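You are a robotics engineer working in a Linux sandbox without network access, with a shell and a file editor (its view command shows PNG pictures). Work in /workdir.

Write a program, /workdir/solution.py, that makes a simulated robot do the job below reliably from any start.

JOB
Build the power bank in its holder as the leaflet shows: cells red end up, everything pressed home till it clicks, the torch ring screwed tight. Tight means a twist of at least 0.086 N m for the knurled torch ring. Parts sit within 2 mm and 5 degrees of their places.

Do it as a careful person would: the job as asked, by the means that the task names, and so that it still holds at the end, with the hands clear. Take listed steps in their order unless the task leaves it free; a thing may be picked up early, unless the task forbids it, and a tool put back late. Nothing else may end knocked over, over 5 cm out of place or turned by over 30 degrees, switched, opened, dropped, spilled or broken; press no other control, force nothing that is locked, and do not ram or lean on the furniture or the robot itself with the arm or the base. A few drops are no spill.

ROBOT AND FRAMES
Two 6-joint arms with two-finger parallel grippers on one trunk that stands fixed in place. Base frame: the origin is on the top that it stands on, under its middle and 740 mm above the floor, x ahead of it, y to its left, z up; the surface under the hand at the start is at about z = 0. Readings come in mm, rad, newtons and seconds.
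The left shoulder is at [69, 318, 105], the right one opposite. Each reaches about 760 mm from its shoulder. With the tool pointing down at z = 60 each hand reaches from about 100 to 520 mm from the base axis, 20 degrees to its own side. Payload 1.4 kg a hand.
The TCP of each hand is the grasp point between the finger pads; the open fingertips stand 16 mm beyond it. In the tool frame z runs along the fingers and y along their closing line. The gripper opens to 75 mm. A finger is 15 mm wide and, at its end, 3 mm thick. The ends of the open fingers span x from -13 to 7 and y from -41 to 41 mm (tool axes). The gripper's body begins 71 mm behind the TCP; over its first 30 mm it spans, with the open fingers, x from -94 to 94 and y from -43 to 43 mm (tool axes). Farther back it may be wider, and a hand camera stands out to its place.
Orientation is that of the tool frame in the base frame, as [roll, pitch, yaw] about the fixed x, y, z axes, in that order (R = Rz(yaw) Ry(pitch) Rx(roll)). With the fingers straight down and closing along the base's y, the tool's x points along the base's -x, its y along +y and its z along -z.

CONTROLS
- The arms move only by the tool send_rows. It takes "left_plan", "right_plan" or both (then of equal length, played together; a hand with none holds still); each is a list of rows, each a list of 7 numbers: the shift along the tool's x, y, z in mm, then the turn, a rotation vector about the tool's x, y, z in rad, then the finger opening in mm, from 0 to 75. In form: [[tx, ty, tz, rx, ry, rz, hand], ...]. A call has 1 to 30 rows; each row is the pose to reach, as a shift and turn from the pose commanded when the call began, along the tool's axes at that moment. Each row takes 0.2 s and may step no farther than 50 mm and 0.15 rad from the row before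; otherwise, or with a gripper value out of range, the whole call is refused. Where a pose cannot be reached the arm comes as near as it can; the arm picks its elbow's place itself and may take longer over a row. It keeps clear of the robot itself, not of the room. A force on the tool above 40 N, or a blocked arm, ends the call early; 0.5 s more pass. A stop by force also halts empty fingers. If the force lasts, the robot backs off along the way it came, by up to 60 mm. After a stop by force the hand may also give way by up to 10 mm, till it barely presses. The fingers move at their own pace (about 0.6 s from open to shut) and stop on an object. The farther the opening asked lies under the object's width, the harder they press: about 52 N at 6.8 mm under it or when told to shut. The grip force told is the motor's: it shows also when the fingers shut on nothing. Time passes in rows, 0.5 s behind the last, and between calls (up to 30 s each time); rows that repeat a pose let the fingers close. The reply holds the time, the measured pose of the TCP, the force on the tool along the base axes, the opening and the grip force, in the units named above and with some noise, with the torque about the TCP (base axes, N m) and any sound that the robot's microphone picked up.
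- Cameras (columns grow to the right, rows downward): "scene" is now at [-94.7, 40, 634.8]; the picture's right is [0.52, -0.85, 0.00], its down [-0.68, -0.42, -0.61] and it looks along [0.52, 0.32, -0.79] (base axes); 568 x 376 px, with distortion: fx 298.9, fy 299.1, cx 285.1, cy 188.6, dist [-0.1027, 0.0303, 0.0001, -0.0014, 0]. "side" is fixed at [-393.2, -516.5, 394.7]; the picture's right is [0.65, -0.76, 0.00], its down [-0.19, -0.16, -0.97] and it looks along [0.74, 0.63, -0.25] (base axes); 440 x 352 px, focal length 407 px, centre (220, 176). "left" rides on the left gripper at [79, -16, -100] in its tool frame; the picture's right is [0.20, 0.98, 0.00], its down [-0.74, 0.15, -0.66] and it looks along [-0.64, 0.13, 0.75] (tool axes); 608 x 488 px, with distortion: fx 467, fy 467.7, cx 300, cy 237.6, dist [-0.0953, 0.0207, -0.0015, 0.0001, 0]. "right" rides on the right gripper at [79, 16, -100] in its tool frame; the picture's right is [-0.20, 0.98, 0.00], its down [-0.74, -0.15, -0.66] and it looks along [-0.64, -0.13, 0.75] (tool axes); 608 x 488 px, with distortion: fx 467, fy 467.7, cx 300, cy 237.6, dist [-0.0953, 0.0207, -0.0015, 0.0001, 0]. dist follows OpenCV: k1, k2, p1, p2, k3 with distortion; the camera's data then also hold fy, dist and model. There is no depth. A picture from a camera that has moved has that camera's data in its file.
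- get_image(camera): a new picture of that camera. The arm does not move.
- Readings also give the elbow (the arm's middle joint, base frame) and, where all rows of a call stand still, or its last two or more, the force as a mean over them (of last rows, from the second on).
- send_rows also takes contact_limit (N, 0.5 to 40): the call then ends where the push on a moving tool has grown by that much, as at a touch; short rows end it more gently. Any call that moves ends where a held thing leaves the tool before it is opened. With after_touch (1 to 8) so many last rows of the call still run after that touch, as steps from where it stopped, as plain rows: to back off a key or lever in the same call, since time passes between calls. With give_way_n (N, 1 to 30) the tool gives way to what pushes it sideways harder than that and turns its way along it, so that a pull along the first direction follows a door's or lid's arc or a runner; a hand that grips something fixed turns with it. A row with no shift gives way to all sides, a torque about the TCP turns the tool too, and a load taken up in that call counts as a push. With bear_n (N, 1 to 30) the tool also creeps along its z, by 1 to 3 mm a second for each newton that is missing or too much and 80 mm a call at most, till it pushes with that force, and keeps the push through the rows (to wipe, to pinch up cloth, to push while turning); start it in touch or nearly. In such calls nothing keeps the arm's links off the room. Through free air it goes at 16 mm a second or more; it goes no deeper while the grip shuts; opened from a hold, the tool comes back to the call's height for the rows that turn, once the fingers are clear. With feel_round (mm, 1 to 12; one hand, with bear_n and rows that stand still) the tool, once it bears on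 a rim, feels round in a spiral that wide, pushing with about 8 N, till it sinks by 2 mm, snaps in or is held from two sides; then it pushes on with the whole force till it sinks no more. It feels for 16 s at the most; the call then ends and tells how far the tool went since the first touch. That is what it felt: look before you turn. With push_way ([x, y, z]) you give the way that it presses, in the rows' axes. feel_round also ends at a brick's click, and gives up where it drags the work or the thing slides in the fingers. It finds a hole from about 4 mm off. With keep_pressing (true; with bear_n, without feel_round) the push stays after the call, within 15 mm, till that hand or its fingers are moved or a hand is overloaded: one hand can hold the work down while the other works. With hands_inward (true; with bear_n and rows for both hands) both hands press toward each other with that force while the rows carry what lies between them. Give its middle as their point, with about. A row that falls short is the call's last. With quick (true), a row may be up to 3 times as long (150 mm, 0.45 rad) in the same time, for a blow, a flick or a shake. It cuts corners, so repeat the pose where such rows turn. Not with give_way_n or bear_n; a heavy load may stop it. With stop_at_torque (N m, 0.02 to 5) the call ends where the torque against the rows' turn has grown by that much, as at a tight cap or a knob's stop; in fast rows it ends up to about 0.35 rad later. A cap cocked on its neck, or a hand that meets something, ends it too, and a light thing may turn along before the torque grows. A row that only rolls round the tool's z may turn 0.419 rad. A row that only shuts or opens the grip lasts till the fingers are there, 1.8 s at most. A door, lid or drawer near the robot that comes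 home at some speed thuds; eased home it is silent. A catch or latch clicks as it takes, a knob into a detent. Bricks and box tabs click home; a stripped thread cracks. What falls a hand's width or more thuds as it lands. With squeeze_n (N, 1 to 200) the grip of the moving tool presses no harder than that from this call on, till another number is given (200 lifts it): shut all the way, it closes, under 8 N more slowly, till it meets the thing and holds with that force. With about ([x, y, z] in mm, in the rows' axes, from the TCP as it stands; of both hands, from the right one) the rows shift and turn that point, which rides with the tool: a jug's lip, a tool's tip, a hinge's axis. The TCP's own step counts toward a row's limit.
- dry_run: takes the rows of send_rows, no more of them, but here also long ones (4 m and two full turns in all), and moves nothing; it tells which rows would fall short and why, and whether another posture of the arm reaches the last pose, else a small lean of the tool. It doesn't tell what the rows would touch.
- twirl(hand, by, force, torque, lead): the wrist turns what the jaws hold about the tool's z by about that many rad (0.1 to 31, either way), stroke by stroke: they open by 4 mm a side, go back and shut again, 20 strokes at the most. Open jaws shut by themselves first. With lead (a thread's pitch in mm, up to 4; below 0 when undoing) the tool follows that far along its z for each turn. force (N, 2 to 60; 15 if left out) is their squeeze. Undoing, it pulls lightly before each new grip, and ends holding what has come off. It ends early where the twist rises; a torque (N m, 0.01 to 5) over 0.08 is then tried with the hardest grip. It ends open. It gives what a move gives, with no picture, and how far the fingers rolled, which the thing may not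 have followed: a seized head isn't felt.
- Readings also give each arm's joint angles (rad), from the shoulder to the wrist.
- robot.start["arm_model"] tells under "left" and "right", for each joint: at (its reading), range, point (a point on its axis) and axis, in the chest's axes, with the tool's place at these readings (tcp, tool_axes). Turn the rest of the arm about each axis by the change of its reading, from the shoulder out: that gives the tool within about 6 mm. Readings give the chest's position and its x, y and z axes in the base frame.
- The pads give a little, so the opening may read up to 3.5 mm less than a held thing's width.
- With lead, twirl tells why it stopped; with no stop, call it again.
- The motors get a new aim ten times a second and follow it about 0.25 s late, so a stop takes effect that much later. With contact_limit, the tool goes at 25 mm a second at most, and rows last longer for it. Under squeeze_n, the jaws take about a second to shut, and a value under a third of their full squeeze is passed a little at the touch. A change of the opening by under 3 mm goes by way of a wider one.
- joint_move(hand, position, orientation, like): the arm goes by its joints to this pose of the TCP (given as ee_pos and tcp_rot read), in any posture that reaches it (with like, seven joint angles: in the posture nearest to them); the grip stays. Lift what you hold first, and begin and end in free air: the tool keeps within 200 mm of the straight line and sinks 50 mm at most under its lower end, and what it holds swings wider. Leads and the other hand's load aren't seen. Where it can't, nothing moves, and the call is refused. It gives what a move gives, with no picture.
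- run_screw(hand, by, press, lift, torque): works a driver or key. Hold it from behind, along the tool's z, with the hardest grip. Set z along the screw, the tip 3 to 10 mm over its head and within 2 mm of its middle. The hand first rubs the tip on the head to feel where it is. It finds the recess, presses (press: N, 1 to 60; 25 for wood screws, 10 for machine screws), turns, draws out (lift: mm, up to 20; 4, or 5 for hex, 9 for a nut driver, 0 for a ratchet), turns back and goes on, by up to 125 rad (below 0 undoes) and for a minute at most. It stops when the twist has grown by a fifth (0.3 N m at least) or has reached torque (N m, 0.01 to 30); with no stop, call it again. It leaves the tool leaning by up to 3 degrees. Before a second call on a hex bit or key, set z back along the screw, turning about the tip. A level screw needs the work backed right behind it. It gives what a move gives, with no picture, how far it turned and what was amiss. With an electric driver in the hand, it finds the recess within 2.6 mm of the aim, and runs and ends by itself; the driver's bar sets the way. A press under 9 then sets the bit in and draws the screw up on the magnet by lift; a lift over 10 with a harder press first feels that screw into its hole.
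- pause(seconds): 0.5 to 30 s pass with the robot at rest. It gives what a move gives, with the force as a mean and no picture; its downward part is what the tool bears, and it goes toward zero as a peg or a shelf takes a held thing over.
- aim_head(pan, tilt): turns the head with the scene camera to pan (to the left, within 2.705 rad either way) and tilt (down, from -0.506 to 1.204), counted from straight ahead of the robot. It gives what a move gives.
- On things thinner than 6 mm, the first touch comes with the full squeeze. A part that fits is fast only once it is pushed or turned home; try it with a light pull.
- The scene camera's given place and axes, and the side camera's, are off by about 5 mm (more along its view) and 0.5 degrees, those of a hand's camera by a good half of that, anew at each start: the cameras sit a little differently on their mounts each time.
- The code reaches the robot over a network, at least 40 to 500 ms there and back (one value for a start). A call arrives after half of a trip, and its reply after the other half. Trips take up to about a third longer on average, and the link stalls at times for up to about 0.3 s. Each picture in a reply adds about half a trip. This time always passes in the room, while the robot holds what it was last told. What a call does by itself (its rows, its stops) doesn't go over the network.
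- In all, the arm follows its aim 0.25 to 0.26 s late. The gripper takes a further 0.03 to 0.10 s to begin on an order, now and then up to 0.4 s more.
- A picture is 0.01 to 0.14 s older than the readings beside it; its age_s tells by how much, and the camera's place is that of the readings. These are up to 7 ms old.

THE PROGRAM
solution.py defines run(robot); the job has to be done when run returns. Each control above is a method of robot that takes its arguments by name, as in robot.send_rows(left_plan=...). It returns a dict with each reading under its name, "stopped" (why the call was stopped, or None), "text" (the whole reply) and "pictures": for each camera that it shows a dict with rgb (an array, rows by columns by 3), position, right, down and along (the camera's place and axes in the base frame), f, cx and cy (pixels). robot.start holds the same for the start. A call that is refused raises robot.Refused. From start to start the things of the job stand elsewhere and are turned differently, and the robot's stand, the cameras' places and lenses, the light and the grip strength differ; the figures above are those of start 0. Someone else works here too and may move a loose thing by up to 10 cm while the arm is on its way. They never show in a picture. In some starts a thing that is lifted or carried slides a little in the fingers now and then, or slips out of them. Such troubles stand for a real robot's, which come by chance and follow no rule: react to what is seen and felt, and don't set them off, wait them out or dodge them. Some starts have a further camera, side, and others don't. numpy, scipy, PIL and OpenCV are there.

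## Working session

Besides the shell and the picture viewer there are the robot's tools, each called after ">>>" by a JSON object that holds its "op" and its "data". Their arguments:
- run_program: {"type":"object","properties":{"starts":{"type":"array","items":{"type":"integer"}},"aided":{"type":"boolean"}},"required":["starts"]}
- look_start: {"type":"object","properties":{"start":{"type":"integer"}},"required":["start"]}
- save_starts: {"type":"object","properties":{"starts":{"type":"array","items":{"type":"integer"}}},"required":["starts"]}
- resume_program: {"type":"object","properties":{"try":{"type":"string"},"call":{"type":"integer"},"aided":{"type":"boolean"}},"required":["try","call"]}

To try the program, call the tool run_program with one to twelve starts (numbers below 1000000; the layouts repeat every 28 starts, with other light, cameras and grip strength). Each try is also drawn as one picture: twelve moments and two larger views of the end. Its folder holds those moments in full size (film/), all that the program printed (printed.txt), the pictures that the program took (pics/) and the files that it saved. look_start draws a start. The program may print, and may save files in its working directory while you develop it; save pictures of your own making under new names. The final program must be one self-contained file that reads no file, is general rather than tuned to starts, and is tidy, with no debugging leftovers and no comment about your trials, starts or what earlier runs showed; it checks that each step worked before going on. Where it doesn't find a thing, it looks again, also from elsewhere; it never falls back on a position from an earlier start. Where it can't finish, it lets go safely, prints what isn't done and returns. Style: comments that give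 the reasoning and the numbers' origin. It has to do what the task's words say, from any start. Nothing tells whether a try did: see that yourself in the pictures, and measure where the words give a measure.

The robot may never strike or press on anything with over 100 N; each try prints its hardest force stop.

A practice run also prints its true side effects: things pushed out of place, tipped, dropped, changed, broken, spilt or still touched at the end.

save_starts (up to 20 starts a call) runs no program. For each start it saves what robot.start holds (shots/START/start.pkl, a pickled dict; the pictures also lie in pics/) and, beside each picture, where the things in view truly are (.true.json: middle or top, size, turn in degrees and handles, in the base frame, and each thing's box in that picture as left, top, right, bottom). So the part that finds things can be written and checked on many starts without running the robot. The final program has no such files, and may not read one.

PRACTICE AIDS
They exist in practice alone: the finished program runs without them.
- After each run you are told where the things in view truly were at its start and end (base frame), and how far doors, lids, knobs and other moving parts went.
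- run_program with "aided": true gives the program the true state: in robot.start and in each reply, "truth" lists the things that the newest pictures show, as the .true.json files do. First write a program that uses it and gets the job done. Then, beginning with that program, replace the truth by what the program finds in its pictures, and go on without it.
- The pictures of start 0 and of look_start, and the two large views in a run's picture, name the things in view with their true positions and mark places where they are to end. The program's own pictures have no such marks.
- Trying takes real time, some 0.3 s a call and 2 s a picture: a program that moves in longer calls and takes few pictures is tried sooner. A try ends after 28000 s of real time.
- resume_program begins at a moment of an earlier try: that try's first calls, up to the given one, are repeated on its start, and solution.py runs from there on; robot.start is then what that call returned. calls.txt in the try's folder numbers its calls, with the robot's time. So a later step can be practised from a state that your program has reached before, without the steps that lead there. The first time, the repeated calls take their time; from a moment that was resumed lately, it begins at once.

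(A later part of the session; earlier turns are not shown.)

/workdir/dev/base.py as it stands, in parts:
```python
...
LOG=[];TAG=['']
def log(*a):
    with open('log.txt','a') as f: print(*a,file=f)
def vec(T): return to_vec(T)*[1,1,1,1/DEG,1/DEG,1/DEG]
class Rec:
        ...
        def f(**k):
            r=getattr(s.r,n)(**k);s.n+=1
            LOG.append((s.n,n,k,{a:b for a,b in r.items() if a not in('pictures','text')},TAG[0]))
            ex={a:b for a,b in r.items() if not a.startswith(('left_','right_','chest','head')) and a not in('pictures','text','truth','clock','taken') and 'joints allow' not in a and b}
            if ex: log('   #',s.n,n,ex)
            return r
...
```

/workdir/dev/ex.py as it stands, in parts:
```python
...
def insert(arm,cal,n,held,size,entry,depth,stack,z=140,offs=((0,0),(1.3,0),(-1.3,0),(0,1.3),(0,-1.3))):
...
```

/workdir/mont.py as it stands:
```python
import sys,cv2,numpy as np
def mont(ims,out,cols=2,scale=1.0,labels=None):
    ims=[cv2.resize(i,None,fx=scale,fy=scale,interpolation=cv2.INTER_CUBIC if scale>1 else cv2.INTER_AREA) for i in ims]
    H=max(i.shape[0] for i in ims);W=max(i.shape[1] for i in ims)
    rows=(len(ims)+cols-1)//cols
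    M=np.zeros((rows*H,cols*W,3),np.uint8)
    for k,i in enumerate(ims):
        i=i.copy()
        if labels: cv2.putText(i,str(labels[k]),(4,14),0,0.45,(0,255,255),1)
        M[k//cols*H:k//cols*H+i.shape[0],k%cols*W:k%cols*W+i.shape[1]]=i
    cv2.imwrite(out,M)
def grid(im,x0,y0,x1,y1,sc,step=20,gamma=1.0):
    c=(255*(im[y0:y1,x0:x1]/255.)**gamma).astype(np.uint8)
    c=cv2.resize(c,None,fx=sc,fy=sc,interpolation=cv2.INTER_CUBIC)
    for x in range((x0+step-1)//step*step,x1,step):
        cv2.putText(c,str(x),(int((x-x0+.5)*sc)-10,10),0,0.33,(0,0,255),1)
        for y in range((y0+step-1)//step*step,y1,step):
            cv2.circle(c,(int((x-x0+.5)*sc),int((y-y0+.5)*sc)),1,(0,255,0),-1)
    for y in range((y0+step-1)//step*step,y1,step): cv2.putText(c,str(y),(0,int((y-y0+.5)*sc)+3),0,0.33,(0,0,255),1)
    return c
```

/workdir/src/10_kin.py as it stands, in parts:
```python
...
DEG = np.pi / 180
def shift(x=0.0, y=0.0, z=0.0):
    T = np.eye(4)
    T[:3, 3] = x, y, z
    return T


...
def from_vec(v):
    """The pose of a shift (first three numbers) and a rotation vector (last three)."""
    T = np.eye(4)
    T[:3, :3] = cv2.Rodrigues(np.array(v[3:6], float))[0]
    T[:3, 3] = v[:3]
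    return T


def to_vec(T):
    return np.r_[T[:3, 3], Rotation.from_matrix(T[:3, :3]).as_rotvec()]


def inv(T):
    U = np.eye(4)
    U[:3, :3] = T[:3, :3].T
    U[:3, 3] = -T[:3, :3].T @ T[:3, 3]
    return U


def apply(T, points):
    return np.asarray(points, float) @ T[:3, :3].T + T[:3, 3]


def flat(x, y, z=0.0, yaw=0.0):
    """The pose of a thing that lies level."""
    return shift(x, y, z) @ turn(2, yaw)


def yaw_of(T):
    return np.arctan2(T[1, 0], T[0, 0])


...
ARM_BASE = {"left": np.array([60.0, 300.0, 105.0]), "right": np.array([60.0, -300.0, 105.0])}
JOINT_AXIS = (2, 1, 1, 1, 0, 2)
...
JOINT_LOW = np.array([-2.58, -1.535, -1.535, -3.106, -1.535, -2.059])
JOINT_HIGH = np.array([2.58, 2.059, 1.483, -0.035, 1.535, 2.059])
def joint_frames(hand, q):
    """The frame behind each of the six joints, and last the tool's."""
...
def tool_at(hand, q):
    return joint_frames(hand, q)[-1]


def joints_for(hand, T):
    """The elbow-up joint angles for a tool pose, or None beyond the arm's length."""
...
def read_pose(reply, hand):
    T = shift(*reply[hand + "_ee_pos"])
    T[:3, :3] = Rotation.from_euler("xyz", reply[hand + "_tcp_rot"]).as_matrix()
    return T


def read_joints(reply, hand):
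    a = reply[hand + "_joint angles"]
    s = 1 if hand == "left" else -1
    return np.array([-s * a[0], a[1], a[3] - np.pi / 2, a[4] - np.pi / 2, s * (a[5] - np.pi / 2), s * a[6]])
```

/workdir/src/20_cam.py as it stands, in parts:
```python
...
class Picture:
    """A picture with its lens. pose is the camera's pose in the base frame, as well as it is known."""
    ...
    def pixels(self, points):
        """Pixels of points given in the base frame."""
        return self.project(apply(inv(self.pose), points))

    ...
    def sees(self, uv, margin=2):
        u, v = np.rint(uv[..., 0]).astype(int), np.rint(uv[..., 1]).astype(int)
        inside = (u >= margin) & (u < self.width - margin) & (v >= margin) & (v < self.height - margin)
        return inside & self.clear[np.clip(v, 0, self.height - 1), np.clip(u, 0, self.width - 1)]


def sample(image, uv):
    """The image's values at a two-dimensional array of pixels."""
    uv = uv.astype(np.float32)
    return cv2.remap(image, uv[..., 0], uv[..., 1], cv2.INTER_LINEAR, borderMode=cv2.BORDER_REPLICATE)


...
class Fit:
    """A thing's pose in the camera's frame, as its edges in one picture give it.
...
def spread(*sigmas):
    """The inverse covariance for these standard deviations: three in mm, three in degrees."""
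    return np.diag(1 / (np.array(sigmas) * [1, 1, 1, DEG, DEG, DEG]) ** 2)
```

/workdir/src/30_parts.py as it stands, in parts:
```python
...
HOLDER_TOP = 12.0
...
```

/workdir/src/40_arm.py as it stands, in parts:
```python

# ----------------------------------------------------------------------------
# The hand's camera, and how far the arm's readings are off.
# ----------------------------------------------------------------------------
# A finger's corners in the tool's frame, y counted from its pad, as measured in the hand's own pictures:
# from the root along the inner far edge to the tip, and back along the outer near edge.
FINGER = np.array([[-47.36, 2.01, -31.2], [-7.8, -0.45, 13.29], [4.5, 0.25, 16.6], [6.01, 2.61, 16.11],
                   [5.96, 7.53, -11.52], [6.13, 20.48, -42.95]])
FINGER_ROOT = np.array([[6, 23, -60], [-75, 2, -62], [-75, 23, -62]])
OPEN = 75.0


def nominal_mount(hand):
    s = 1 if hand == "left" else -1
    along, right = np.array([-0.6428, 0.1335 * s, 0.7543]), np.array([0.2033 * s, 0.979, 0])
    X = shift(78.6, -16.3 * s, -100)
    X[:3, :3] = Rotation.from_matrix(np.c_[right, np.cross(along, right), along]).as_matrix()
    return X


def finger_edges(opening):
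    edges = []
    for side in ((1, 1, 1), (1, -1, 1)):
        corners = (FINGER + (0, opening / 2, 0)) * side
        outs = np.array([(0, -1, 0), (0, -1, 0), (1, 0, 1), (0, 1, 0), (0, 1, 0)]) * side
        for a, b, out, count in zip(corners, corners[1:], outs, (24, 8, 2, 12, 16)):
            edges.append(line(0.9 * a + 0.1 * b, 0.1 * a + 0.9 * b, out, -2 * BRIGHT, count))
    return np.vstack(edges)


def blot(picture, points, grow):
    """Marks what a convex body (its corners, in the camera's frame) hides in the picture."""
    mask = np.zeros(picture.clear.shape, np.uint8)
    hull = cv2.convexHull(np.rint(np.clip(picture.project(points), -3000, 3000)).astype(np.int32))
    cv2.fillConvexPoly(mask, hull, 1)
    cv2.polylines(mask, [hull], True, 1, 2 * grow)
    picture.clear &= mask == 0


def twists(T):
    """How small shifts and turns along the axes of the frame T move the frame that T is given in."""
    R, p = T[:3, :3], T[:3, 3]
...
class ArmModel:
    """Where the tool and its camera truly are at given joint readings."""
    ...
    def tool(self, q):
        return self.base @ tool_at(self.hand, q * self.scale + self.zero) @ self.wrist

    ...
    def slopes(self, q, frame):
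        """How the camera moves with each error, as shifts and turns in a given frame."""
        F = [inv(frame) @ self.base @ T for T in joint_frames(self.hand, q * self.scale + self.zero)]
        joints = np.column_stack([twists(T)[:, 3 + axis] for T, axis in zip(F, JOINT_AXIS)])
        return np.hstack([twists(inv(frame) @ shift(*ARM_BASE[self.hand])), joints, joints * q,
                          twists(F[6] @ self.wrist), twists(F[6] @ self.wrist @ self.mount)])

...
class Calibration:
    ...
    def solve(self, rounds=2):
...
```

```bash
cd /workdir && mkdir -p old && cp -r src old/src_exp && cp -r dev old/dev_exp && python3 - <<'E'
s=open('src/40_arm.py').read()
i=s.index('''

# ----------------------------------------------------------------------------
# Moving one arm.''')
open('src/40_arm.py','w').write(s[:i])
open('src/45_move.py','w').write('''

# ----------------------------------------------------------------------------
# Moving one arm.
# ----------------------------------------------------------------------------
TIP = shift(2, 0, 16.6)  # the fingers' lowest point, with which they press
PARKED = np.array([0, -50, 5, -60, 0, 0]) * DEG  # leaning back, out of the scene camera's view and the other arm's way
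# The gripper's body (as the task gives it), its camera and its wrist, as points in the tool's frame.
BODY = np.array([(x, y, z) for x in (-94, -60, -25, 10) for y in (-45, 0, 45) for z in (-71, -101)]
                + [(x, y, z) for x, z in ((45, -100), (94, -86), (105, -105), (75, -135)) for y in (-42, 0, 42)]
                + [(-44 + 42 * np.cos(a), 42 * np.sin(a), z) for a in np.arange(8) * np.pi / 4 for z in (-140, -190)])


def finger_points(opening):
    outline = np.vstack([FINGER, FINGER[:2] + [(0, 14, 0), (0, 4, 0)], FINGER_ROOT])
    pairs = ((1, 0), (7, 6), (7, 3), (2, 4), (3, 4), (4, 5), (5, 10))
    points = np.vstack([np.linspace(outline[a], outline[b], 4) for a, b in pairs]) + (0, opening / 2, 0)
    return np.vstack([points, points * (1, -1, 1)])


class Trouble(Exception):
    """A step did not go as planned."""


class Arm:
    # How far a joint's aim has to lie beyond it before friction lets it follow (measured by stepping to and fro).
    STICK = np.array([0.48, 0.7, 0.6, 0.72, 0.68, 0.53]) * DEG
    BACKLASH = np.array([0.14, 0, 0, 0.07, 0.035, 0.05]) * DEG  # how far each link trails its motor, as the camera shows
    STIFFNESS = np.array([90, 90, 90, 10, 10, 10])  # N m per rad, measured by pressing on the holder

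    def __init__(self, robot, hand):
        self.robot, self.hand = robot, hand
        self.model = ArmModel(hand)
        self.ways = np.zeros(6)  # the way each joint went last
        self.sounds = []
        self.read(robot.start)
        self.aim = None  # the joints of the commanded pose
        self.opening = OPEN
        self.lags = []  # of each free move: the joints, the way each went last, and how far it stayed behind its aim
        self.local = np.eye(4)  # what the last pictures of the work add to the model
        self.doubt = None  # the covariance of that
        self.thing, self.held = None, None  # what the fingers hold, and its pose in the tool's frame

    def read(self, reply):
        """Takes the joints from both their own readings and the tool's, which are rounded apart."""
        self.reply = reply
        q = read_joints(reply, self.hand)
        *frames, tool = joint_frames(self.hand, q)
        J = np.column_stack([twists(inv(tool) @ T)[:, 3 + axis] for T, axis in zip(frames, JOINT_AXIS)])
        JW = J.T @ spread(0.18, 0.18, 0.18, 0.04, 0.04, 0.04)
        q += np.linalg.solve(JW @ J + np.eye(6) / (0.04 * DEG) ** 2, JW @ to_vec(inv(tool) @ read_pose(reply, self.hand)))
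        self.q = q - self.ways * self.BACKLASH
        self.width = reply[self.hand + "_grip_width"]
        if reply.get("heard"):
            self.sounds.append(str(reply["heard"]))

    @property
    def pose(self):
        return self.local @ self.model.tool(self.q)

    def friction(self, q):
        """For each joint near the posture q: the lead of its aim that makes up for its weight, and the lead that
        overcomes its friction. Fitted to the moves so far, near and recent ones counting most."""
        if not self.lags:
            return np.zeros(6), self.STICK
        at, way, lag = np.array(self.lags[-80:]).transpose(1, 0, 2)
        near = 0.02 + np.exp(-(((at - q) / [1.5, 0.25, 0.25, 0.3, 0.3, 0.6]) ** 2).sum(1) / 2)
        weight = (near * 0.96 ** np.arange(len(near))[::-1])[:, None] * abs(way)
        n, cross = weight.sum(0), (weight * way).sum(0)
        a, b = (weight * (lag - way * self.STICK)).sum(0), (weight * (way * lag - self.STICK)).sum(0)
        det = (n + 0.3) * (n + 1) - cross ** 2
        return (a * (n + 1) - b * cross) / det, self.STICK + (b * (n + 0.3) - a * cross) / det

    def room(self, T):
        """How far (rad) the nearest joint is from its end at this tool pose; below 0 out of reach."""
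        q = self.model.joints(inv(self.local) @ T)
        return -1.0 if q is None else min((q - JOINT_LOW).min(), (JOINT_HIGH - q).min())

    def joints(self, T):
        if self.room(T) < 0.015:
            raise Trouble("a pose is out of reach")
        return self.model.joints(inv(self.local) @ T)

    def learn_aim(self, rise=0.0):
        """Rows count from the commanded pose, which is not told; a joint_move to where the tool is sets it."""
        T = shift(z=rise) @ tool_at(self.hand, self.q + self.friction(self.q)[0])
        self.read(self.robot.joint_move(hand=self.hand, position=T[:3, 3].tolist(),
                                        orientation=Rotation.from_matrix(T[:3, :3]).as_euler("xyz").tolist(),
                                        like=list(self.reply[self.hand + "_joint angles"])))
        self.aim = joints_for(self.hand, T)

    def rows(self, aims):
        origin = inv(tool_at(self.hand, self.aim))
        return {self.hand + "_plan": [[*to_vec(origin @ tool_at(self.hand, q)).tolist(), float(self.opening)] for q in aims]}

    def send(self, aims, **options):
        """Plays joint aims, one a row."""
        for first in range(0, len(aims), 30):
            self.read(self.robot.send_rows(**self.rows(aims[first:first + 30]), **options))
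            self.aim = aims[first:first + 30][-1]
            stopped = self.reply["stopped"] or next((key for key in self.reply if "out of reach" in key), None)
            if stopped:
                self.aim = self.q
                raise Trouble("the arm was stopped: " + str(stopped))

    def allows(self, path):
        """Whether the robot, which keeps clear of itself, would follow this path."""
        picked = np.unique(np.linspace(0, len(path) - 1, 20).round().astype(int))
        return not any("fall short" in key for key in self.robot.dry_run(**self.rows([path[i] for i in picked])))

    def steps(self, a, path, pace=1.0):
        """Splits a path of joint angles into rows; at pace 1 they keep under the limits of 50 mm and 0.15 rad
        by what the friction's lead may add."""
        rows = []
        for b in path:
            poses = [tool_at(self.hand, a + (b - a) * t) for t in np.linspace(0, 1, 7)]
            moves = np.array([to_vec(inv(T) @ U) for T, U in zip(poses, poses[1:])])
            longest = max(np.linalg.norm(moves[:, :3], axis=1).max() / 44, np.linalg.norm(moves[:, 3:], axis=1).max() / 0.135)
            count = int(6 * longest / pace) + 1
            rows += [a + (b - a) * i / count for i in range(1, count + 1)]
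            a = b
        return rows

    def follow(self, path, pace=1.0, free=True, bear=0.0):
        """Moves through a list of joint readings, each joint's aim leading it by what its friction takes.
        free says that the tool touches nothing, so that the friction can be learnt from the move;
        bear is a force with which the fingertips press down meanwhile."""
        rows = np.array(self.steps(self.q, path, pace))
        moves = np.diff(np.vstack([self.q, rows]), axis=0)
        ways = np.sign(moves) * (abs(moves) > 1e-4)
        rest, stick = self.friction(rows[-1])
        slack = rows + rest + ([bear * self.per_newton(q, TIP) for q in rows] if bear else 0)
        aims = list(slack + ways * stick)
        if abs(moves[-1]).max() > 0.03:  # ease out, lest the arm overshoot
            aims.insert(-1, aims[-1] - 0.25 * moves[-1])
        if len(aims) == 1:  # the robot ignores steps under a millimetre, so take a run-up within the friction
            aims.insert(0, slack[0] - moves[0] - 0.5 * ways[0] * stick)
        last = aims[-1]
        aims += [last] * 3 + [slack[-1] - 0.2 * ways[-1] * stick]  # wait for the arm, then slacken so that it cannot creep
        for way in ways:
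            self.ways = np.where(way, way, self.ways)
        self.send(self.steps(self.aim, np.where(ways.any(0), aims, self.aim), 1.09))
        if free:
            self.lags.append((self.q, ways[-1], last - np.clip(self.q, rows[-1] - 0.6 * DEG, rows[-1] + 0.6 * DEG)))
        LOG[-1][3]['follow'] = (rows[-1], self.q, moves[-1], last - rows[-1], self.hand, free)  #D

    def straight(self, *poses, **options):
        """Moves along straight lines through these true poses."""
        path, T = [], self.pose
        for U in poses:
            v = to_vec(inv(T) @ U)
            count = int(np.linalg.norm(v[:3]) / 20) + 1
            path += [self.joints(T @ from_vec(v * i / count)) for i in range(1, count + 1)]
            T = U
        self.follow(path, **options)

    def outward(self, T):
        """The level way from the arm's base to the tool, and the distance."""
        way = (T[:3, 3] - ARM_BASE[self.hand]) * (1, 1, 0)
        return way / np.linalg.norm(way), np.linalg.norm(way)

    def leaning(self, T):
        """The joints for a pose on the way. Where the wrist cannot hold it, the fingers lean outward till it can."""
        lean = from_vec([0, 0, 0, *np.cross(self.outward(T)[0], (0, 0, 2 * DEG))])
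        for _ in range(40):
            q = self.model.joints(T)
            if q is not None and q[3] < JOINT_HIGH[3] - 0.06:
                return np.clip(q, JOINT_LOW + 0.03, JOINT_HIGH - 0.03)
            T = shift(*T[:3, 3]) @ lean @ shift(*-T[:3, 3]) @ T
        raise Trouble("a pose on the way is out of reach")

    def aloft(self, q, height, load):
        """The joints q, raised if need be till the hand and its load (points in the tool's frame) clear this height."""
        for _ in range(3):
            T = self.model.tool(q)
            rise = height - apply(T, load)[:, 2].min()
            if rise > 1:
                q = self.leaning(shift(z=rise) @ T)
        return q

    def way_up(self, q, height, load, swing):
        """Straight up from q. Before a swing the hand also goes to between 220 and 400 mm from its base,
        where it passes both the arm itself and what stands at the back of the table."""
        low = apply(self.model.tool(q), load)[:, 2].min()
        path = [q]
        for z in np.linspace(low, height, int(max(height - low, 0) / 25) + 2)[1:] if low < height - 1 else ():
            path.append(self.aloft(path[-1], z, load))
        T = self.model.tool(path[-1])
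        way, reach = self.outward(T)
        if swing and low < height + 100 and not 220 < reach < 400:
            path += [self.aloft(self.leaning(shift(*way * (np.clip(reach, 220, 400) - reach) * t) @ T), height, load)
                     for t in (0.25, 0.5, 0.75, 1)]
        return path

    def route(self, goal, height):
        """A path to the joints goal: up, across above this height, and down."""
        load = np.vstack([finger_points(self.opening), BODY] + ([apply(self.held, self.thing.kind.corners)] if self.thing else []))
        swing = np.linalg.norm((self.model.tool(goal) - self.model.tool(self.q))[:2, 3]) > 70
        up, down = self.way_up(self.q, height, load, swing), self.way_up(goal, height, load, swing)
        across = [self.aloft(q, height, load) for q in self.steps(up[-1], [down[-1]], 0.9)]
        return up[1:] + across + down[-2::-1]

    def travel(self, goal, height):
        self.local, self.doubt = np.eye(4), None
        self.follow(self.route(goal, height))

    def above(self, T, height):
        """The joints from which the shoulder alone lowers the tool by that height to the pose T."""
        return self.joints(T) - np.eye(6)[1] * height / (self.outward(T)[1] - 20)

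    def need(self, point, goal):
        """What the shoulder and the wrist's joints must do to bring a frame that rides on the tool to goal (place and yaw),
        and how far off it lands (x, y, yaw) by the shoulder alone."""
        level = inv(goal) @ shift(*goal[:3, 3])
        q, free, kept = self.q.copy(), [1, 3, 4, 5], [0, 1, 2, 5]
        for _ in range(3):
            at = self.model.tool(q) @ point @ level
            J = self.model.slopes(q, at)[kept, 6:12]
            q[free] += np.linalg.solve(J[:, free], to_vec(inv(self.local @ at) @ goal @ level)[kept])
        return q - self.q, (J[:, 3:] @ (q - self.q)[3:])[[0, 1, 3]]

    def nudge(self, need, **options):
        """Moves some joints a little, while friction holds the others still."""
        before = self.q  #D
        self.follow([self.q + need], 0.12, **options)
        log("nudge", need / DEG, (self.q - before) / DEG)  #D

    def line_up(self, point, goal, within, yaw_within):
        """Trims the wrist till the shoulder alone would bring the point to its goal. Tells whether it had to move."""
        for tries in range(6):
            need, off = self.need(point, goal)
            if np.hypot(*off[:2]) < within and abs(off[2]) < yaw_within:
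                break
            self.nudge(np.where(abs(need) > [9, 9, 9, within / 450, within / 320, 0.7 * yaw_within], need, 0))
        log("lined", tries, off * [1, 1, 57.3])  #D
        return tries > 0

    def lower(self, point, goal, within=0.4, tries=1, **options):
        """Lowers the point to its goal's height by the shoulder alone, which keeps it on a known arc."""
        for _ in range(tries):
            self.nudge(self.need(point, goal)[0] * np.eye(6)[1], **options)
            if abs((self.pose @ point)[2, 3] - goal[2, 3]) < within:
                break

    def per_newton(self, q, point):
        """How far each joint's aim has to lie beyond it for a point of the tool to press straight down with 1 N."""
        return -self.model.slopes(q, shift(*(self.model.tool(q) @ point)[:3, 3]))[2, 6:12] / 1000 / self.STIFFNESS

    def push(self, force, point, travel):
        """Presses straight down with a point of the tool, which is expected to sink by travel, and eases off to 2 N.
        Each joint's aim is set beyond it by just what gives its share of the force, so that the soft wrist
        neither folds nor shoves sideways."""
        end = self.joints(shift(z=-max(travel, 0)) @ self.pose)
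        rest, stick = self.friction(end)
        lead = rest + stick * np.clip((end - self.q) / (0.5 * DEG), -1, 1)
        per_newton = self.per_newton(end, point)
        aims = [self.q + lead + t * (end - self.q + force * per_newton) for t in np.arange(1, 6) / 5]
        aims += [aims[-1]] * 3 + [end + rest + f * per_newton for f in (force / 2, 2)]
        self.send(self.steps(self.aim, aims))

    def grip(self, opening, **options):
        self.opening = opening
        self.send([self.aim], **options)

    def look(self):
        """A picture of the hand's camera, placed by the model, with the fingers masked."""
        picture = Picture(self.robot.get_image(camera=self.hand)["pictures"][self.hand])
        picture.pose = self.pose @ self.model.mount
        picture.clear[round(0.83 * picture.height):] = False  # the gripper's rails
        for side in ((1, 1, 1), (1, -1, 1)):
            corners = (np.vstack([FINGER, FINGER_ROOT]) + (0, self.width / 2, 0)) * side
            for piece in ([0, 1, 2, 3, 4], [0, 4, 5, 6, 7, 8]):
                blot(picture, apply(inv(self.model.mount), corners[piece]), 4)
        return picture
''')
E
grep "^==" dump.txt | awk '{print}' | sed -E 's/ +/ /g' | cut -c1-230 | head -28
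```

```text
== 0 [189.6, 630.4, 112.2] [3.128, 0.002, -3.135] [398.7, -294.7, 120.8] [3.129, -0.019, 3.136] [0.55, 0.918] [-94.7 40. 634.8] (376, 568, 3) 298.9 (488, 608, 3) 467.0 True [0.2, 0.0, 104.9]
== 1 [398.6, 294.8, 116.7] [-3.131, -0.007, -3.137] [397.5, -294.6, 121.7] [3.131, -0.025, 3.141] [-0.134, 0.963] [-86.8 -9.9 631.4] (376, 568, 3) 255.2 (488, 608, 3) 467.0 True [-0.1, -0.0, 105.0]
== 2 [398.9, 294.5, 121.3] [-3.131, -0.003, -3.14] [397.5, -295.1, 120.4] [3.129, -0.024, 3.138] [0.414, 0.846] [-86.1 32.4 640.5] (376, 568, 3) 290.6 (488, 608, 3) 467.0 True [0.1, -0.1, 104.9]
== 3 [397.9, 294.4, 125.4] [-3.129, -0.009, -3.14] [394.8, -294.2, 123.8] [3.127, -0.033, -3.141] [0.628, 1.052] [-104.9 40. 625.2] (376, 568, 3) 288.3 (488, 608, 3) 467.0 True [0.1, -0.0, 104.9]
== 4 [394.0, 295.2, 123.9] [-3.131, -0.025, -3.138] [397.1, -294.7, 126.3] [3.129, -0.035, 3.14] [0.29, 1.016] [-92.4 20.2 627.7] (376, 568, 3) 259.7 (488, 608, 3) 467.0 True [0.0, -0.2, 104.8]
== 5 [188.9, 628.1, 100.5] [3.135, -0.004, -3.136] [398.2, -294.7, 121.1] [3.131, -0.023, 3.136] [0.45, 0.909] [-90.6 33.6 635.5] (376, 568, 3) 287.4 (488, 608, 3) 467.0 True [0.1, -0.0, 105.1]
== 6 [398.1, 294.9, 115.5] [-3.131, -0.009, -3.138] [398.2, -295.6, 121.1] [3.133, -0.021, 3.138] [-0.091, 1.007] [-89.2 -6.4 628.2] (376, 568, 3) 316.3 (488, 608, 3) 467.0 True [-0.2, 0.1, 104.7]
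== 7 [398.7, 294.2, 110.3] [-3.126, 0.009, -3.138] [398.1, -294.6, 121.1] [3.128, -0.023, 3.142] [0.38, 0.991] [-93. 26.8 629.4] (376, 568, 3) 265.5 (488, 608, 3) 467.0 True [0.0, 0.0, 104.9]
== 8 [397.2, 294.3, 115.8] [-3.129, -0.009, -3.14] [398.1, -295.0, 120.8] [3.126, -0.025, -3.121] [0.445, 0.836] [-86.3 35.1 641.1] (376, 568, 3) 272.3 (488, 608, 3) 467.0 True [0.1, -0.1, 105.1]
== 9 [398.2, 295.0, 115.6] [-3.133, -0.009, -3.138] [398.1, -295.1, 120.6] [3.127, -0.023, -3.124] [0.611, 0.831] [-93.1 46.7 641.8] (376, 568, 3) 287.5 (488, 608, 3) 467.0 True [-0.0, 0.1, 104.8]
== 10 [397.6, 295.0, 114.7] [-3.131, -0.009, -3.136] [399.0, -294.8, 120.0] [3.129, -0.019, 3.14] [0.56, 0.953] [-96.8 39.6 632.3] (376, 568, 3) 303.6 (488, 608, 3) 467.0 True [-0.1, 0.1, 104.9]
== 11 [399.2, 294.3, 105.9] [-3.128, -0.004, -3.14] [398.4, -295.1, 124.9] [3.131, -0.004, 3.138] [0.459, 1.119] [-103.2 28. 620.8] (376, 568, 3) 267.9 (488, 608, 3) 467.0 True [0.0, 0.0, 105.3]
== 12 [397.5, 294.7, 115.8] [-3.131, -0.011, -3.14] [398.4, -294.6, 120.9] [3.131, -0.021, 3.136] [0.543, 0.88] [-92.4 40.9 638. ] (376, 568, 3) 267.2 (488, 608, 3) 467.0 True [0.2, -0.1, 105.0]
== 13 [398.7, 294.8, 114.4] [-3.129, -0.005, -3.138] [397.0, -294.5, 120.9] [3.129, -0.026, 3.137] [0.703, 1.038] [-107.3 44.7 626.1] (376, 568, 3) 286.1 (488, 608, 3) 467.0 True [0.0, 0.0, 104.9]
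== 14 [398.4, 294.0, 115.5] [-3.128, -0.005, -3.139] [399.3, -295.1, 120.8] [3.131, -0.018, 3.134] [0.651, 0.958] [-101. 45. 631.9] (376, 568, 3) 281.8 (488, 608, 3) 467.0 True [-0.0, -0.2, 105.2]
== 15 [187.9, 628.9, 111.8] [3.133, -0.007, -3.135] [398.4, -294.9, 120.4] [3.129, -0.021, -3.14] [0.7, 1.087] [-109.7 42.3 622.8] (376, 568, 3) 238.0 (488, 608, 3) 467.0 True [-0.1, -0.1, 105.1]
== 16 [397.5, 295.0, 115.4] [-3.131, -0.01, -3.136] [398.4, -294.7, 120.7] [3.13, -0.023, 3.138] [0.581, 0.97] [-98.6 40.3 631. ] (376, 568, 3) 280.4 (488, 608, 3) 467.0 True [0.0, -0.1, 105.1]
== 17 [190.1, 629.6, 112.0] [3.129, 0.003, -3.135] [398.6, -295.0, 120.2] [3.131, -0.019, 3.142] [0.618, 0.983] [-100.8 42.1 630. ] (376, 568, 3) 299.5 (488, 608, 3) 467.0 True [-0.0, 0.1, 104.9]
== 18 [399.0, 294.5, 120.4] [-3.131, -0.002, -3.14] [398.1, -294.9, 120.6] [3.132, -0.025, 3.14] [-0.169, 0.887] [-82.7 -13.2 637.2] (376, 568, 3) 241.6 (488, 608, 3) 467.0 True [0.0, -0.1, 105.0]
== 19 [397.0, 294.8, 115.7] [-3.133, -0.012, -3.14] [398.1, -294.5, 120.9] [3.127, -0.021, -3.14] [0.442, 1.025] [-96.8 29.9 627. ] (376, 568, 3) 317.6 (488, 608, 3) 467.0 True [0.1, 0.1, 105.1]
== 20 [398.5, 294.0, 114.3] [-3.128, -0.007, -3.138] [397.9, -294.5, 121.1] [3.131, -0.021, 3.14] [-0.052, 0.96] [-86. -3.9 631.6] (376, 568, 3) 269.8 (488, 608, 3) 467.0 True [0.1, 0.1, 105.0]
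== 21 [398.9, 294.0, 116.2] [-3.13, -0.005, -3.14] [397.6, -294.9, 121.1] [3.13, -0.026, 3.139] [0.363, 0.899] [-87.3 27.6 636.4] (376, 568, 3) 266.9 (488, 608, 3) 467.0 True [0.0, -0.0, 104.9]
== 22 [189.2, 631.0, 112.3] [3.126, -0.004, -3.135] [399.2, -294.4, 120.9] [3.129, -0.018, -3.138] [0.52, 0.934] [-94.3 37.7 633.7] (376, 568, 3) 313.8 (488, 608, 3) 467.0 True [0.0, 0.2, 105.2]
== 23 [396.5, 297.4, 123.4] [-3.141, -0.011, -3.135] [399.3, -295.2, 120.7] [3.133, -0.017, 3.14] [0.192, 0.922] [-85. 14.6 634.6] (376, 568, 3) 238.6 (488, 608, 3) 467.0 True [0.1, 0.0, 105.1]
== 24 [191.0, 631.2, 112.3] [3.124, 0.009, -3.133] [398.6, -295.1, 121.2] [3.133, -0.017, 3.133] [0.613, 0.986] [-100.8 41.6 629.7] (376, 568, 3) 268.1 (488, 608, 3) 467.0 True [0.2, 0.0, 105.2]
== 25 [399.1, 295.1, 115.1] [-3.133, -0.003, -3.14] [398.3, -294.5, 120.8] [3.131, -0.023, 3.14] [0.557, 0.848] [-91.7 42.6 640.3] (376, 568, 3) 280.8 (488, 608, 3) 467.0 True [0.2, -0.1, 105.1]
== 26 [397.5, 294.9, 115.2] [-3.133, -0.009, -3.138] [398.9, -295.7, 120.2] [3.133, -0.017, 3.138] [0.613, 0.838] [-93.6 46.7 641.2] (376, 568, 3) 297.9 (488, 608, 3) 467.0 True [-0.0, 0.1, 105.0]
== 27 [398.7, 294.6, 116.8] [-3.129, -0.003, -3.136] [396.8, -294.6, 122.7] [3.129, -0.026, 3.138] [-0.482, 1.094] [-102.3 -30.1 622.4] (376, 568, 3) 245.1 (488, 608, 3) 467.0 True [0.0, -0.0, 105.0]
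```

```bash
cd /workdir && cat > src/50_find.py <<'E'


# ----------------------------------------------------------------------------
# Finding things in a picture.
# ----------------------------------------------------------------------------
def peaks(score, least, apart):
    """Rows and columns of the local maxima above least, the highest first."""
    top = (score > least) & (score == cv2.dilate(score, np.ones((apart, apart), np.uint8)))
    return sorted(zip(*np.nonzero(top)), key=lambda at: -score[at])


def find_holders(picture):
    """Poses at which the scene picture may show the holder, the likeliest first: a white frame
    that is brighter on all four sides than both the black foot in it and the mat round it."""
    step = 3.0  # mm, about a pixel
    y, x = np.meshgrid(np.arange(-750, 750, step), np.arange(100, 600, step))
    uv = picture.pixels(np.stack([x, y, np.full(x.shape, HOLDER_TOP)], -1))
    blue = np.log(sample(picture.smooth, uv)[..., 2] + 12)
    v, u = np.meshgrid(*[np.arange(-36, 37) * step] * 2)
    yaws, scores = np.arange(0, 180, 6) * DEG, []
    for yaw in yaws:
        a, b = u * np.cos(yaw) + v * np.sin(yaw), v * np.cos(yaw) - u * np.sin(yaw)

        def mean(where):
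            return cv2.filter2D(blue, -1, where.astype(np.float32) / where.sum())

        foot = np.maximum(*[mean((abs(a - s * 27) < 26) & (abs(b) < 20)) for s in (-1, 1)])
        frame = np.array([mean((abs(a - s * 68) < 5) & (abs(b) < 24)) for s in (-1, 1)]
                         + [mean((abs(b - s * 35) < 4) & (abs(a) < 60)) for s in (-1, 1)])
        mat = np.array([mean((abs(a - s * 90) < 7) & (abs(b) < 30)) for s in (-1, 1)]
                       + [mean((abs(b - s * 56) < 7) & (abs(a) < 60)) for s in (-1, 1)])
        scores.append(np.minimum(0.7 * (frame.min(0) - foot), np.median(frame - mat, 0)) * picture.sees(uv))
    scores = np.array(scores, np.float32)
    found = []
    for at in peaks(scores.max(0), 0.05, 21)[:4]:
        guess = inv(picture.pose) @ flat(x[at], y[at], 0, yaws[scores.argmax(0)[at]])
        T = picture.pose @ Fit(picture, holder_edges, guess, spread(4, 4, 0.1, 0.1, 0.1, 4), (3, 2)).pose
        found.append(flat(T[0, 3], T[1, 3], 0, yaw_of(T)))
        log("holder?", vec(found[-1]), scores.max(0)[at])  #D
    return found
E
cat > t8.py <<'E'
from off import *
import json
def load(f):
    d=json.load(open(f[:-4]+'.json'));d['rgb']=cv2.imread(f)[:,:,::-1];return Picture(d)
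for r in sorted(glob.glob('runs/007_*')):
    print(r)
    for k in('008','010'):
        t=time.time();find_holders(load(f'{r}/pics/{k}_scene.png'));print(' -',round(time.time()-t,1))
E
python3 t8.py 2>&1 | sed -E 's/ +/ /g; s/ 0\. 0\. 0\.//; s/holder\?//' | tr '\n' ' ' | sed 's/runs/\n/g'
```

```text
/007_start0  [320.85 327.43 89.9 ] 0.5097549  [ 449.78 -684.07 1.24] 0.46965578  [ 454.23 -343.14 1.04] 0.31458473  [461.83 532.52 87.12] 0.311666  - 1.1  [322.55 328.19 89.43] 0.5038357  [ 310.19 -245.72 3.87] 0.2990876  [459.47 534.79 79.58] 0.29218698  [ 96.54 378.06 3.03] 0.2366416  - 1.1 
/007_start1  [320.21 -62.12 90.56] 0.5052397  [437.8 136.48 77.24] 0.2685783  [ 313.07 -652.93 -2.68] 0.21631837  [145.67 369.37 113.3 ] 0.1967288  - 1.1  [315.95 -60.26 90.32] 0.5393355  [433.65 140.83 76.42] 0.2754097  [138.11 362.13 107.96] 0.21883811  [ 600.79 -136.83 85.59] 0.2120756  - 1.1 
/007_start11  [322.78 331.41 89.97] 0.53541374  [ 457.88 -692.79 1.17] 0.5192829  [452.71 524.14 88.36] 0.3476608  [ 460.1 -347.6 1.32] 0.30956414  - 1.1  [326.76 330.17 89.7 ] 0.52075624  [456.03 526.7 85.77] 0.37783006  [ 308.44 -266.38 0.09] 0.2744589  [ 464.77 -258.46 -1.94] 0.18785119  - 1.1 
/007_start13  [312. 418.48 90.02] 0.48938838  [ 442.33 -573.87 2.78] 0.41801074  [ 441.98 -239.74 1.68] 0.3564341  [383.43 623.6 63.25] 0.3001585  - 1.1  [314.76 421.54 89.9 ] 0.4962008  [ 444.2 -229.2 0.01] 0.41156554  [387.93 626.17 69.55] 0.2816217  [ 304.73 -158.11 -2.17] 0.27732444  - 1.1 
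/007_start14  [316.78 337.75 90.52] 0.51784205  [ 458.25 -677.65 1.83] 0.49197704  [ 461.91 -749.97 7.36] 0.39330873  [ 459.08 -335.82 1.79] 0.32014418  - 1.2  [317.37 336.85 90.43] 0.4962287  [361.41 578.11 94.41] 0.33106518  [ 310.63 -256.88 -0.05] 0.2779553  [ 460.15 -245.31 0.09] 0.21099131  - 1.1 
/007_start16  [ 360.77 -684.98 1.26] 0.51818126  [224.15 328.38 90.36] 0.5124204  [554.54 198.59 98.55] 0.37284198  [346.55 556.51 103.98] 0.3174827  - 1.1  [226.52 333.4 89.88] 0.5146389  [349.91 564.87 103.65] 0.3202994  [564.76 199.7 92.43] 0.30265945  [ 210.7 -248.94 -0.92] 0.25659433  - 1.2 
/007_start18  [315.08 -54.4 90.04] 0.61090374  [369.15 192.7 51.01] 0.36702976  [ 454.63 -707.61 0.84] 0.35527432  [417.18 159.65 55.88] 0.32382515  - 1.2  [305.4 -57.48 90.08] 0.6199856  [358.13 189.27 47.04] 0.36490053  [406.23 154.87 56.56] 0.3198194  [ 350.5 -325.9 66.32] 0.13357982  - 1.3 
/007_start20  [304.15 -68.5 90.05] 0.5067525  [402.45 136.62 85.35] 0.35430983  [ 445.01 -633.67 2.55] 0.24514818  [ 295.74 -652.2 -1.47] 0.24161868  - 1.3  [306.93 -72.82 90.44] 0.52909493  [409.39 134.83 82.64] 0.34210494  [498.01 114.85 177.61] 0.23933825  [ 363.44 -168.17 69.13] 0.13206983  - 1.3 
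/007_start23  [ 604.49 -128.74 90.39] 0.5727749  [307.93 28.97 90.18] 0.48558474  [384.3 227.66 104.89] 0.32155374  [ 448.18 -630.72 1.46] 0.24943428  - 1.3  [ 607.54 -130.43 89.51] 0.5864277  [310.58 25.04 90.45] 0.49075842  [382.94 223.32 110.59] 0.29649806  [137.42 344.31 94.96] 0.20245099  - 1.3 
/007_start24  [318.42 438.01 89.71] 0.5611892  [ 445.76 -568.96 0.85] 0.42624372  [ 450.11 -226.52 -2.39] 0.3542025  [441.25 593.3 86.88] 0.33360475  - 1.3  [314.56 434.28 89.72] 0.51259303  [ 443.07 -226.23 0.07] 0.38772893  [436.42 588.86 86.1 ] 0.3051021  [ 303.02 -154.71 -2.65] 0.2903461  - 1.3 
/007_start26  [253.61 481.74 90.44] 0.529618  [ 391.39 -513.95 175.29] 0.47061023  [ 387.61 -173.48 0.82] 0.37081766  [248.11 -96.36 173.91] 0.27396187  - 1.4  [253.07 476.37 90.36] 0.51177835  [ 391.08 -182.96 5.66] 0.36238313  [250.54 -98.47 178.57] 0.246038  [397.96 -95.09 2.03] 0.2407959  - 1.3 
/007_start5  [308.84 417.29 90.38] 0.54669094  [ 448.35 -584.28 3.8 ] 0.4097869  [ 444.42 -237.13 0.18] 0.33973473  [432.51 631.75 64.77] 0.30656007  - 1.4  [316.59 418.98 90.75] 0.54637504  [ 458.4 -244.58 5. ] 0.3448634  [440.47 627.27 73.69] 0.3016355  [ 312.63 -165.98 -0.38] 0.29269496  - 1.4 
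```

```bash
cd /workdir && df -h . | tail -1; du -sh runs; ls runs/007_start0/pics runs/013_start0/pics | head -30 | tr '\n' ' '; grep -n get_image runs/013_start0/calls.txt | head -5; ls runs/019_start0/pics | head -12| tr '\n' ' '; grep get_image runs/019_start0/calls.txt | awk '$1>112' | head -3; ls -la runs/019_start0/pics | sed -n 5,8p
```

```text
/dev/vda        252G  2.5G   79G   4% /
1009M	runs
runs/007_start0/pics: 000_left.json 000_left.png 000_right.json 000_right.png 000_scene.json 000_scene.png 000_side.json 000_side.png 006_scene.json 006_scene.png 008_scene.json 008_scene.png 010_scene.json 010_scene.png  runs/013_start0/pics: 131_left.json 131_left.png 144_left.json 144_left.png 146_left.json 146_left.png 149_left.json 149_left.png 157_left.json 157_left.png 160_left.json 160_left.png 163_left.json 3:3 4.0 s get_image
5:5 8.5 s get_image
7:7 11.4 s get_image
9:9 14.8 s get_image
11:11 19.4 s get_image
146_left.json 146_left.png 149_left.json 149_left.png 154_left.json 154_left.png 158_left.json 158_left.png 166_left.json 166_left.png 176_left.json 176_left.png 115 187.6 s get_image
119 195.3 s get_image
122 205.0 s get_image
-rw-r--r-- 1 agent agent 346959 Jan  1  1970 146_left.png
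-rw-r--r-- 1 agent agent    276 Jan  1  1970 149_left.json
-rw-r--r-- 1 agent agent 355924 Jan  1  1970 149_left.png
-rw-r--r-- 1 agent agent    277 Jan  1  1970 154_left.json
```

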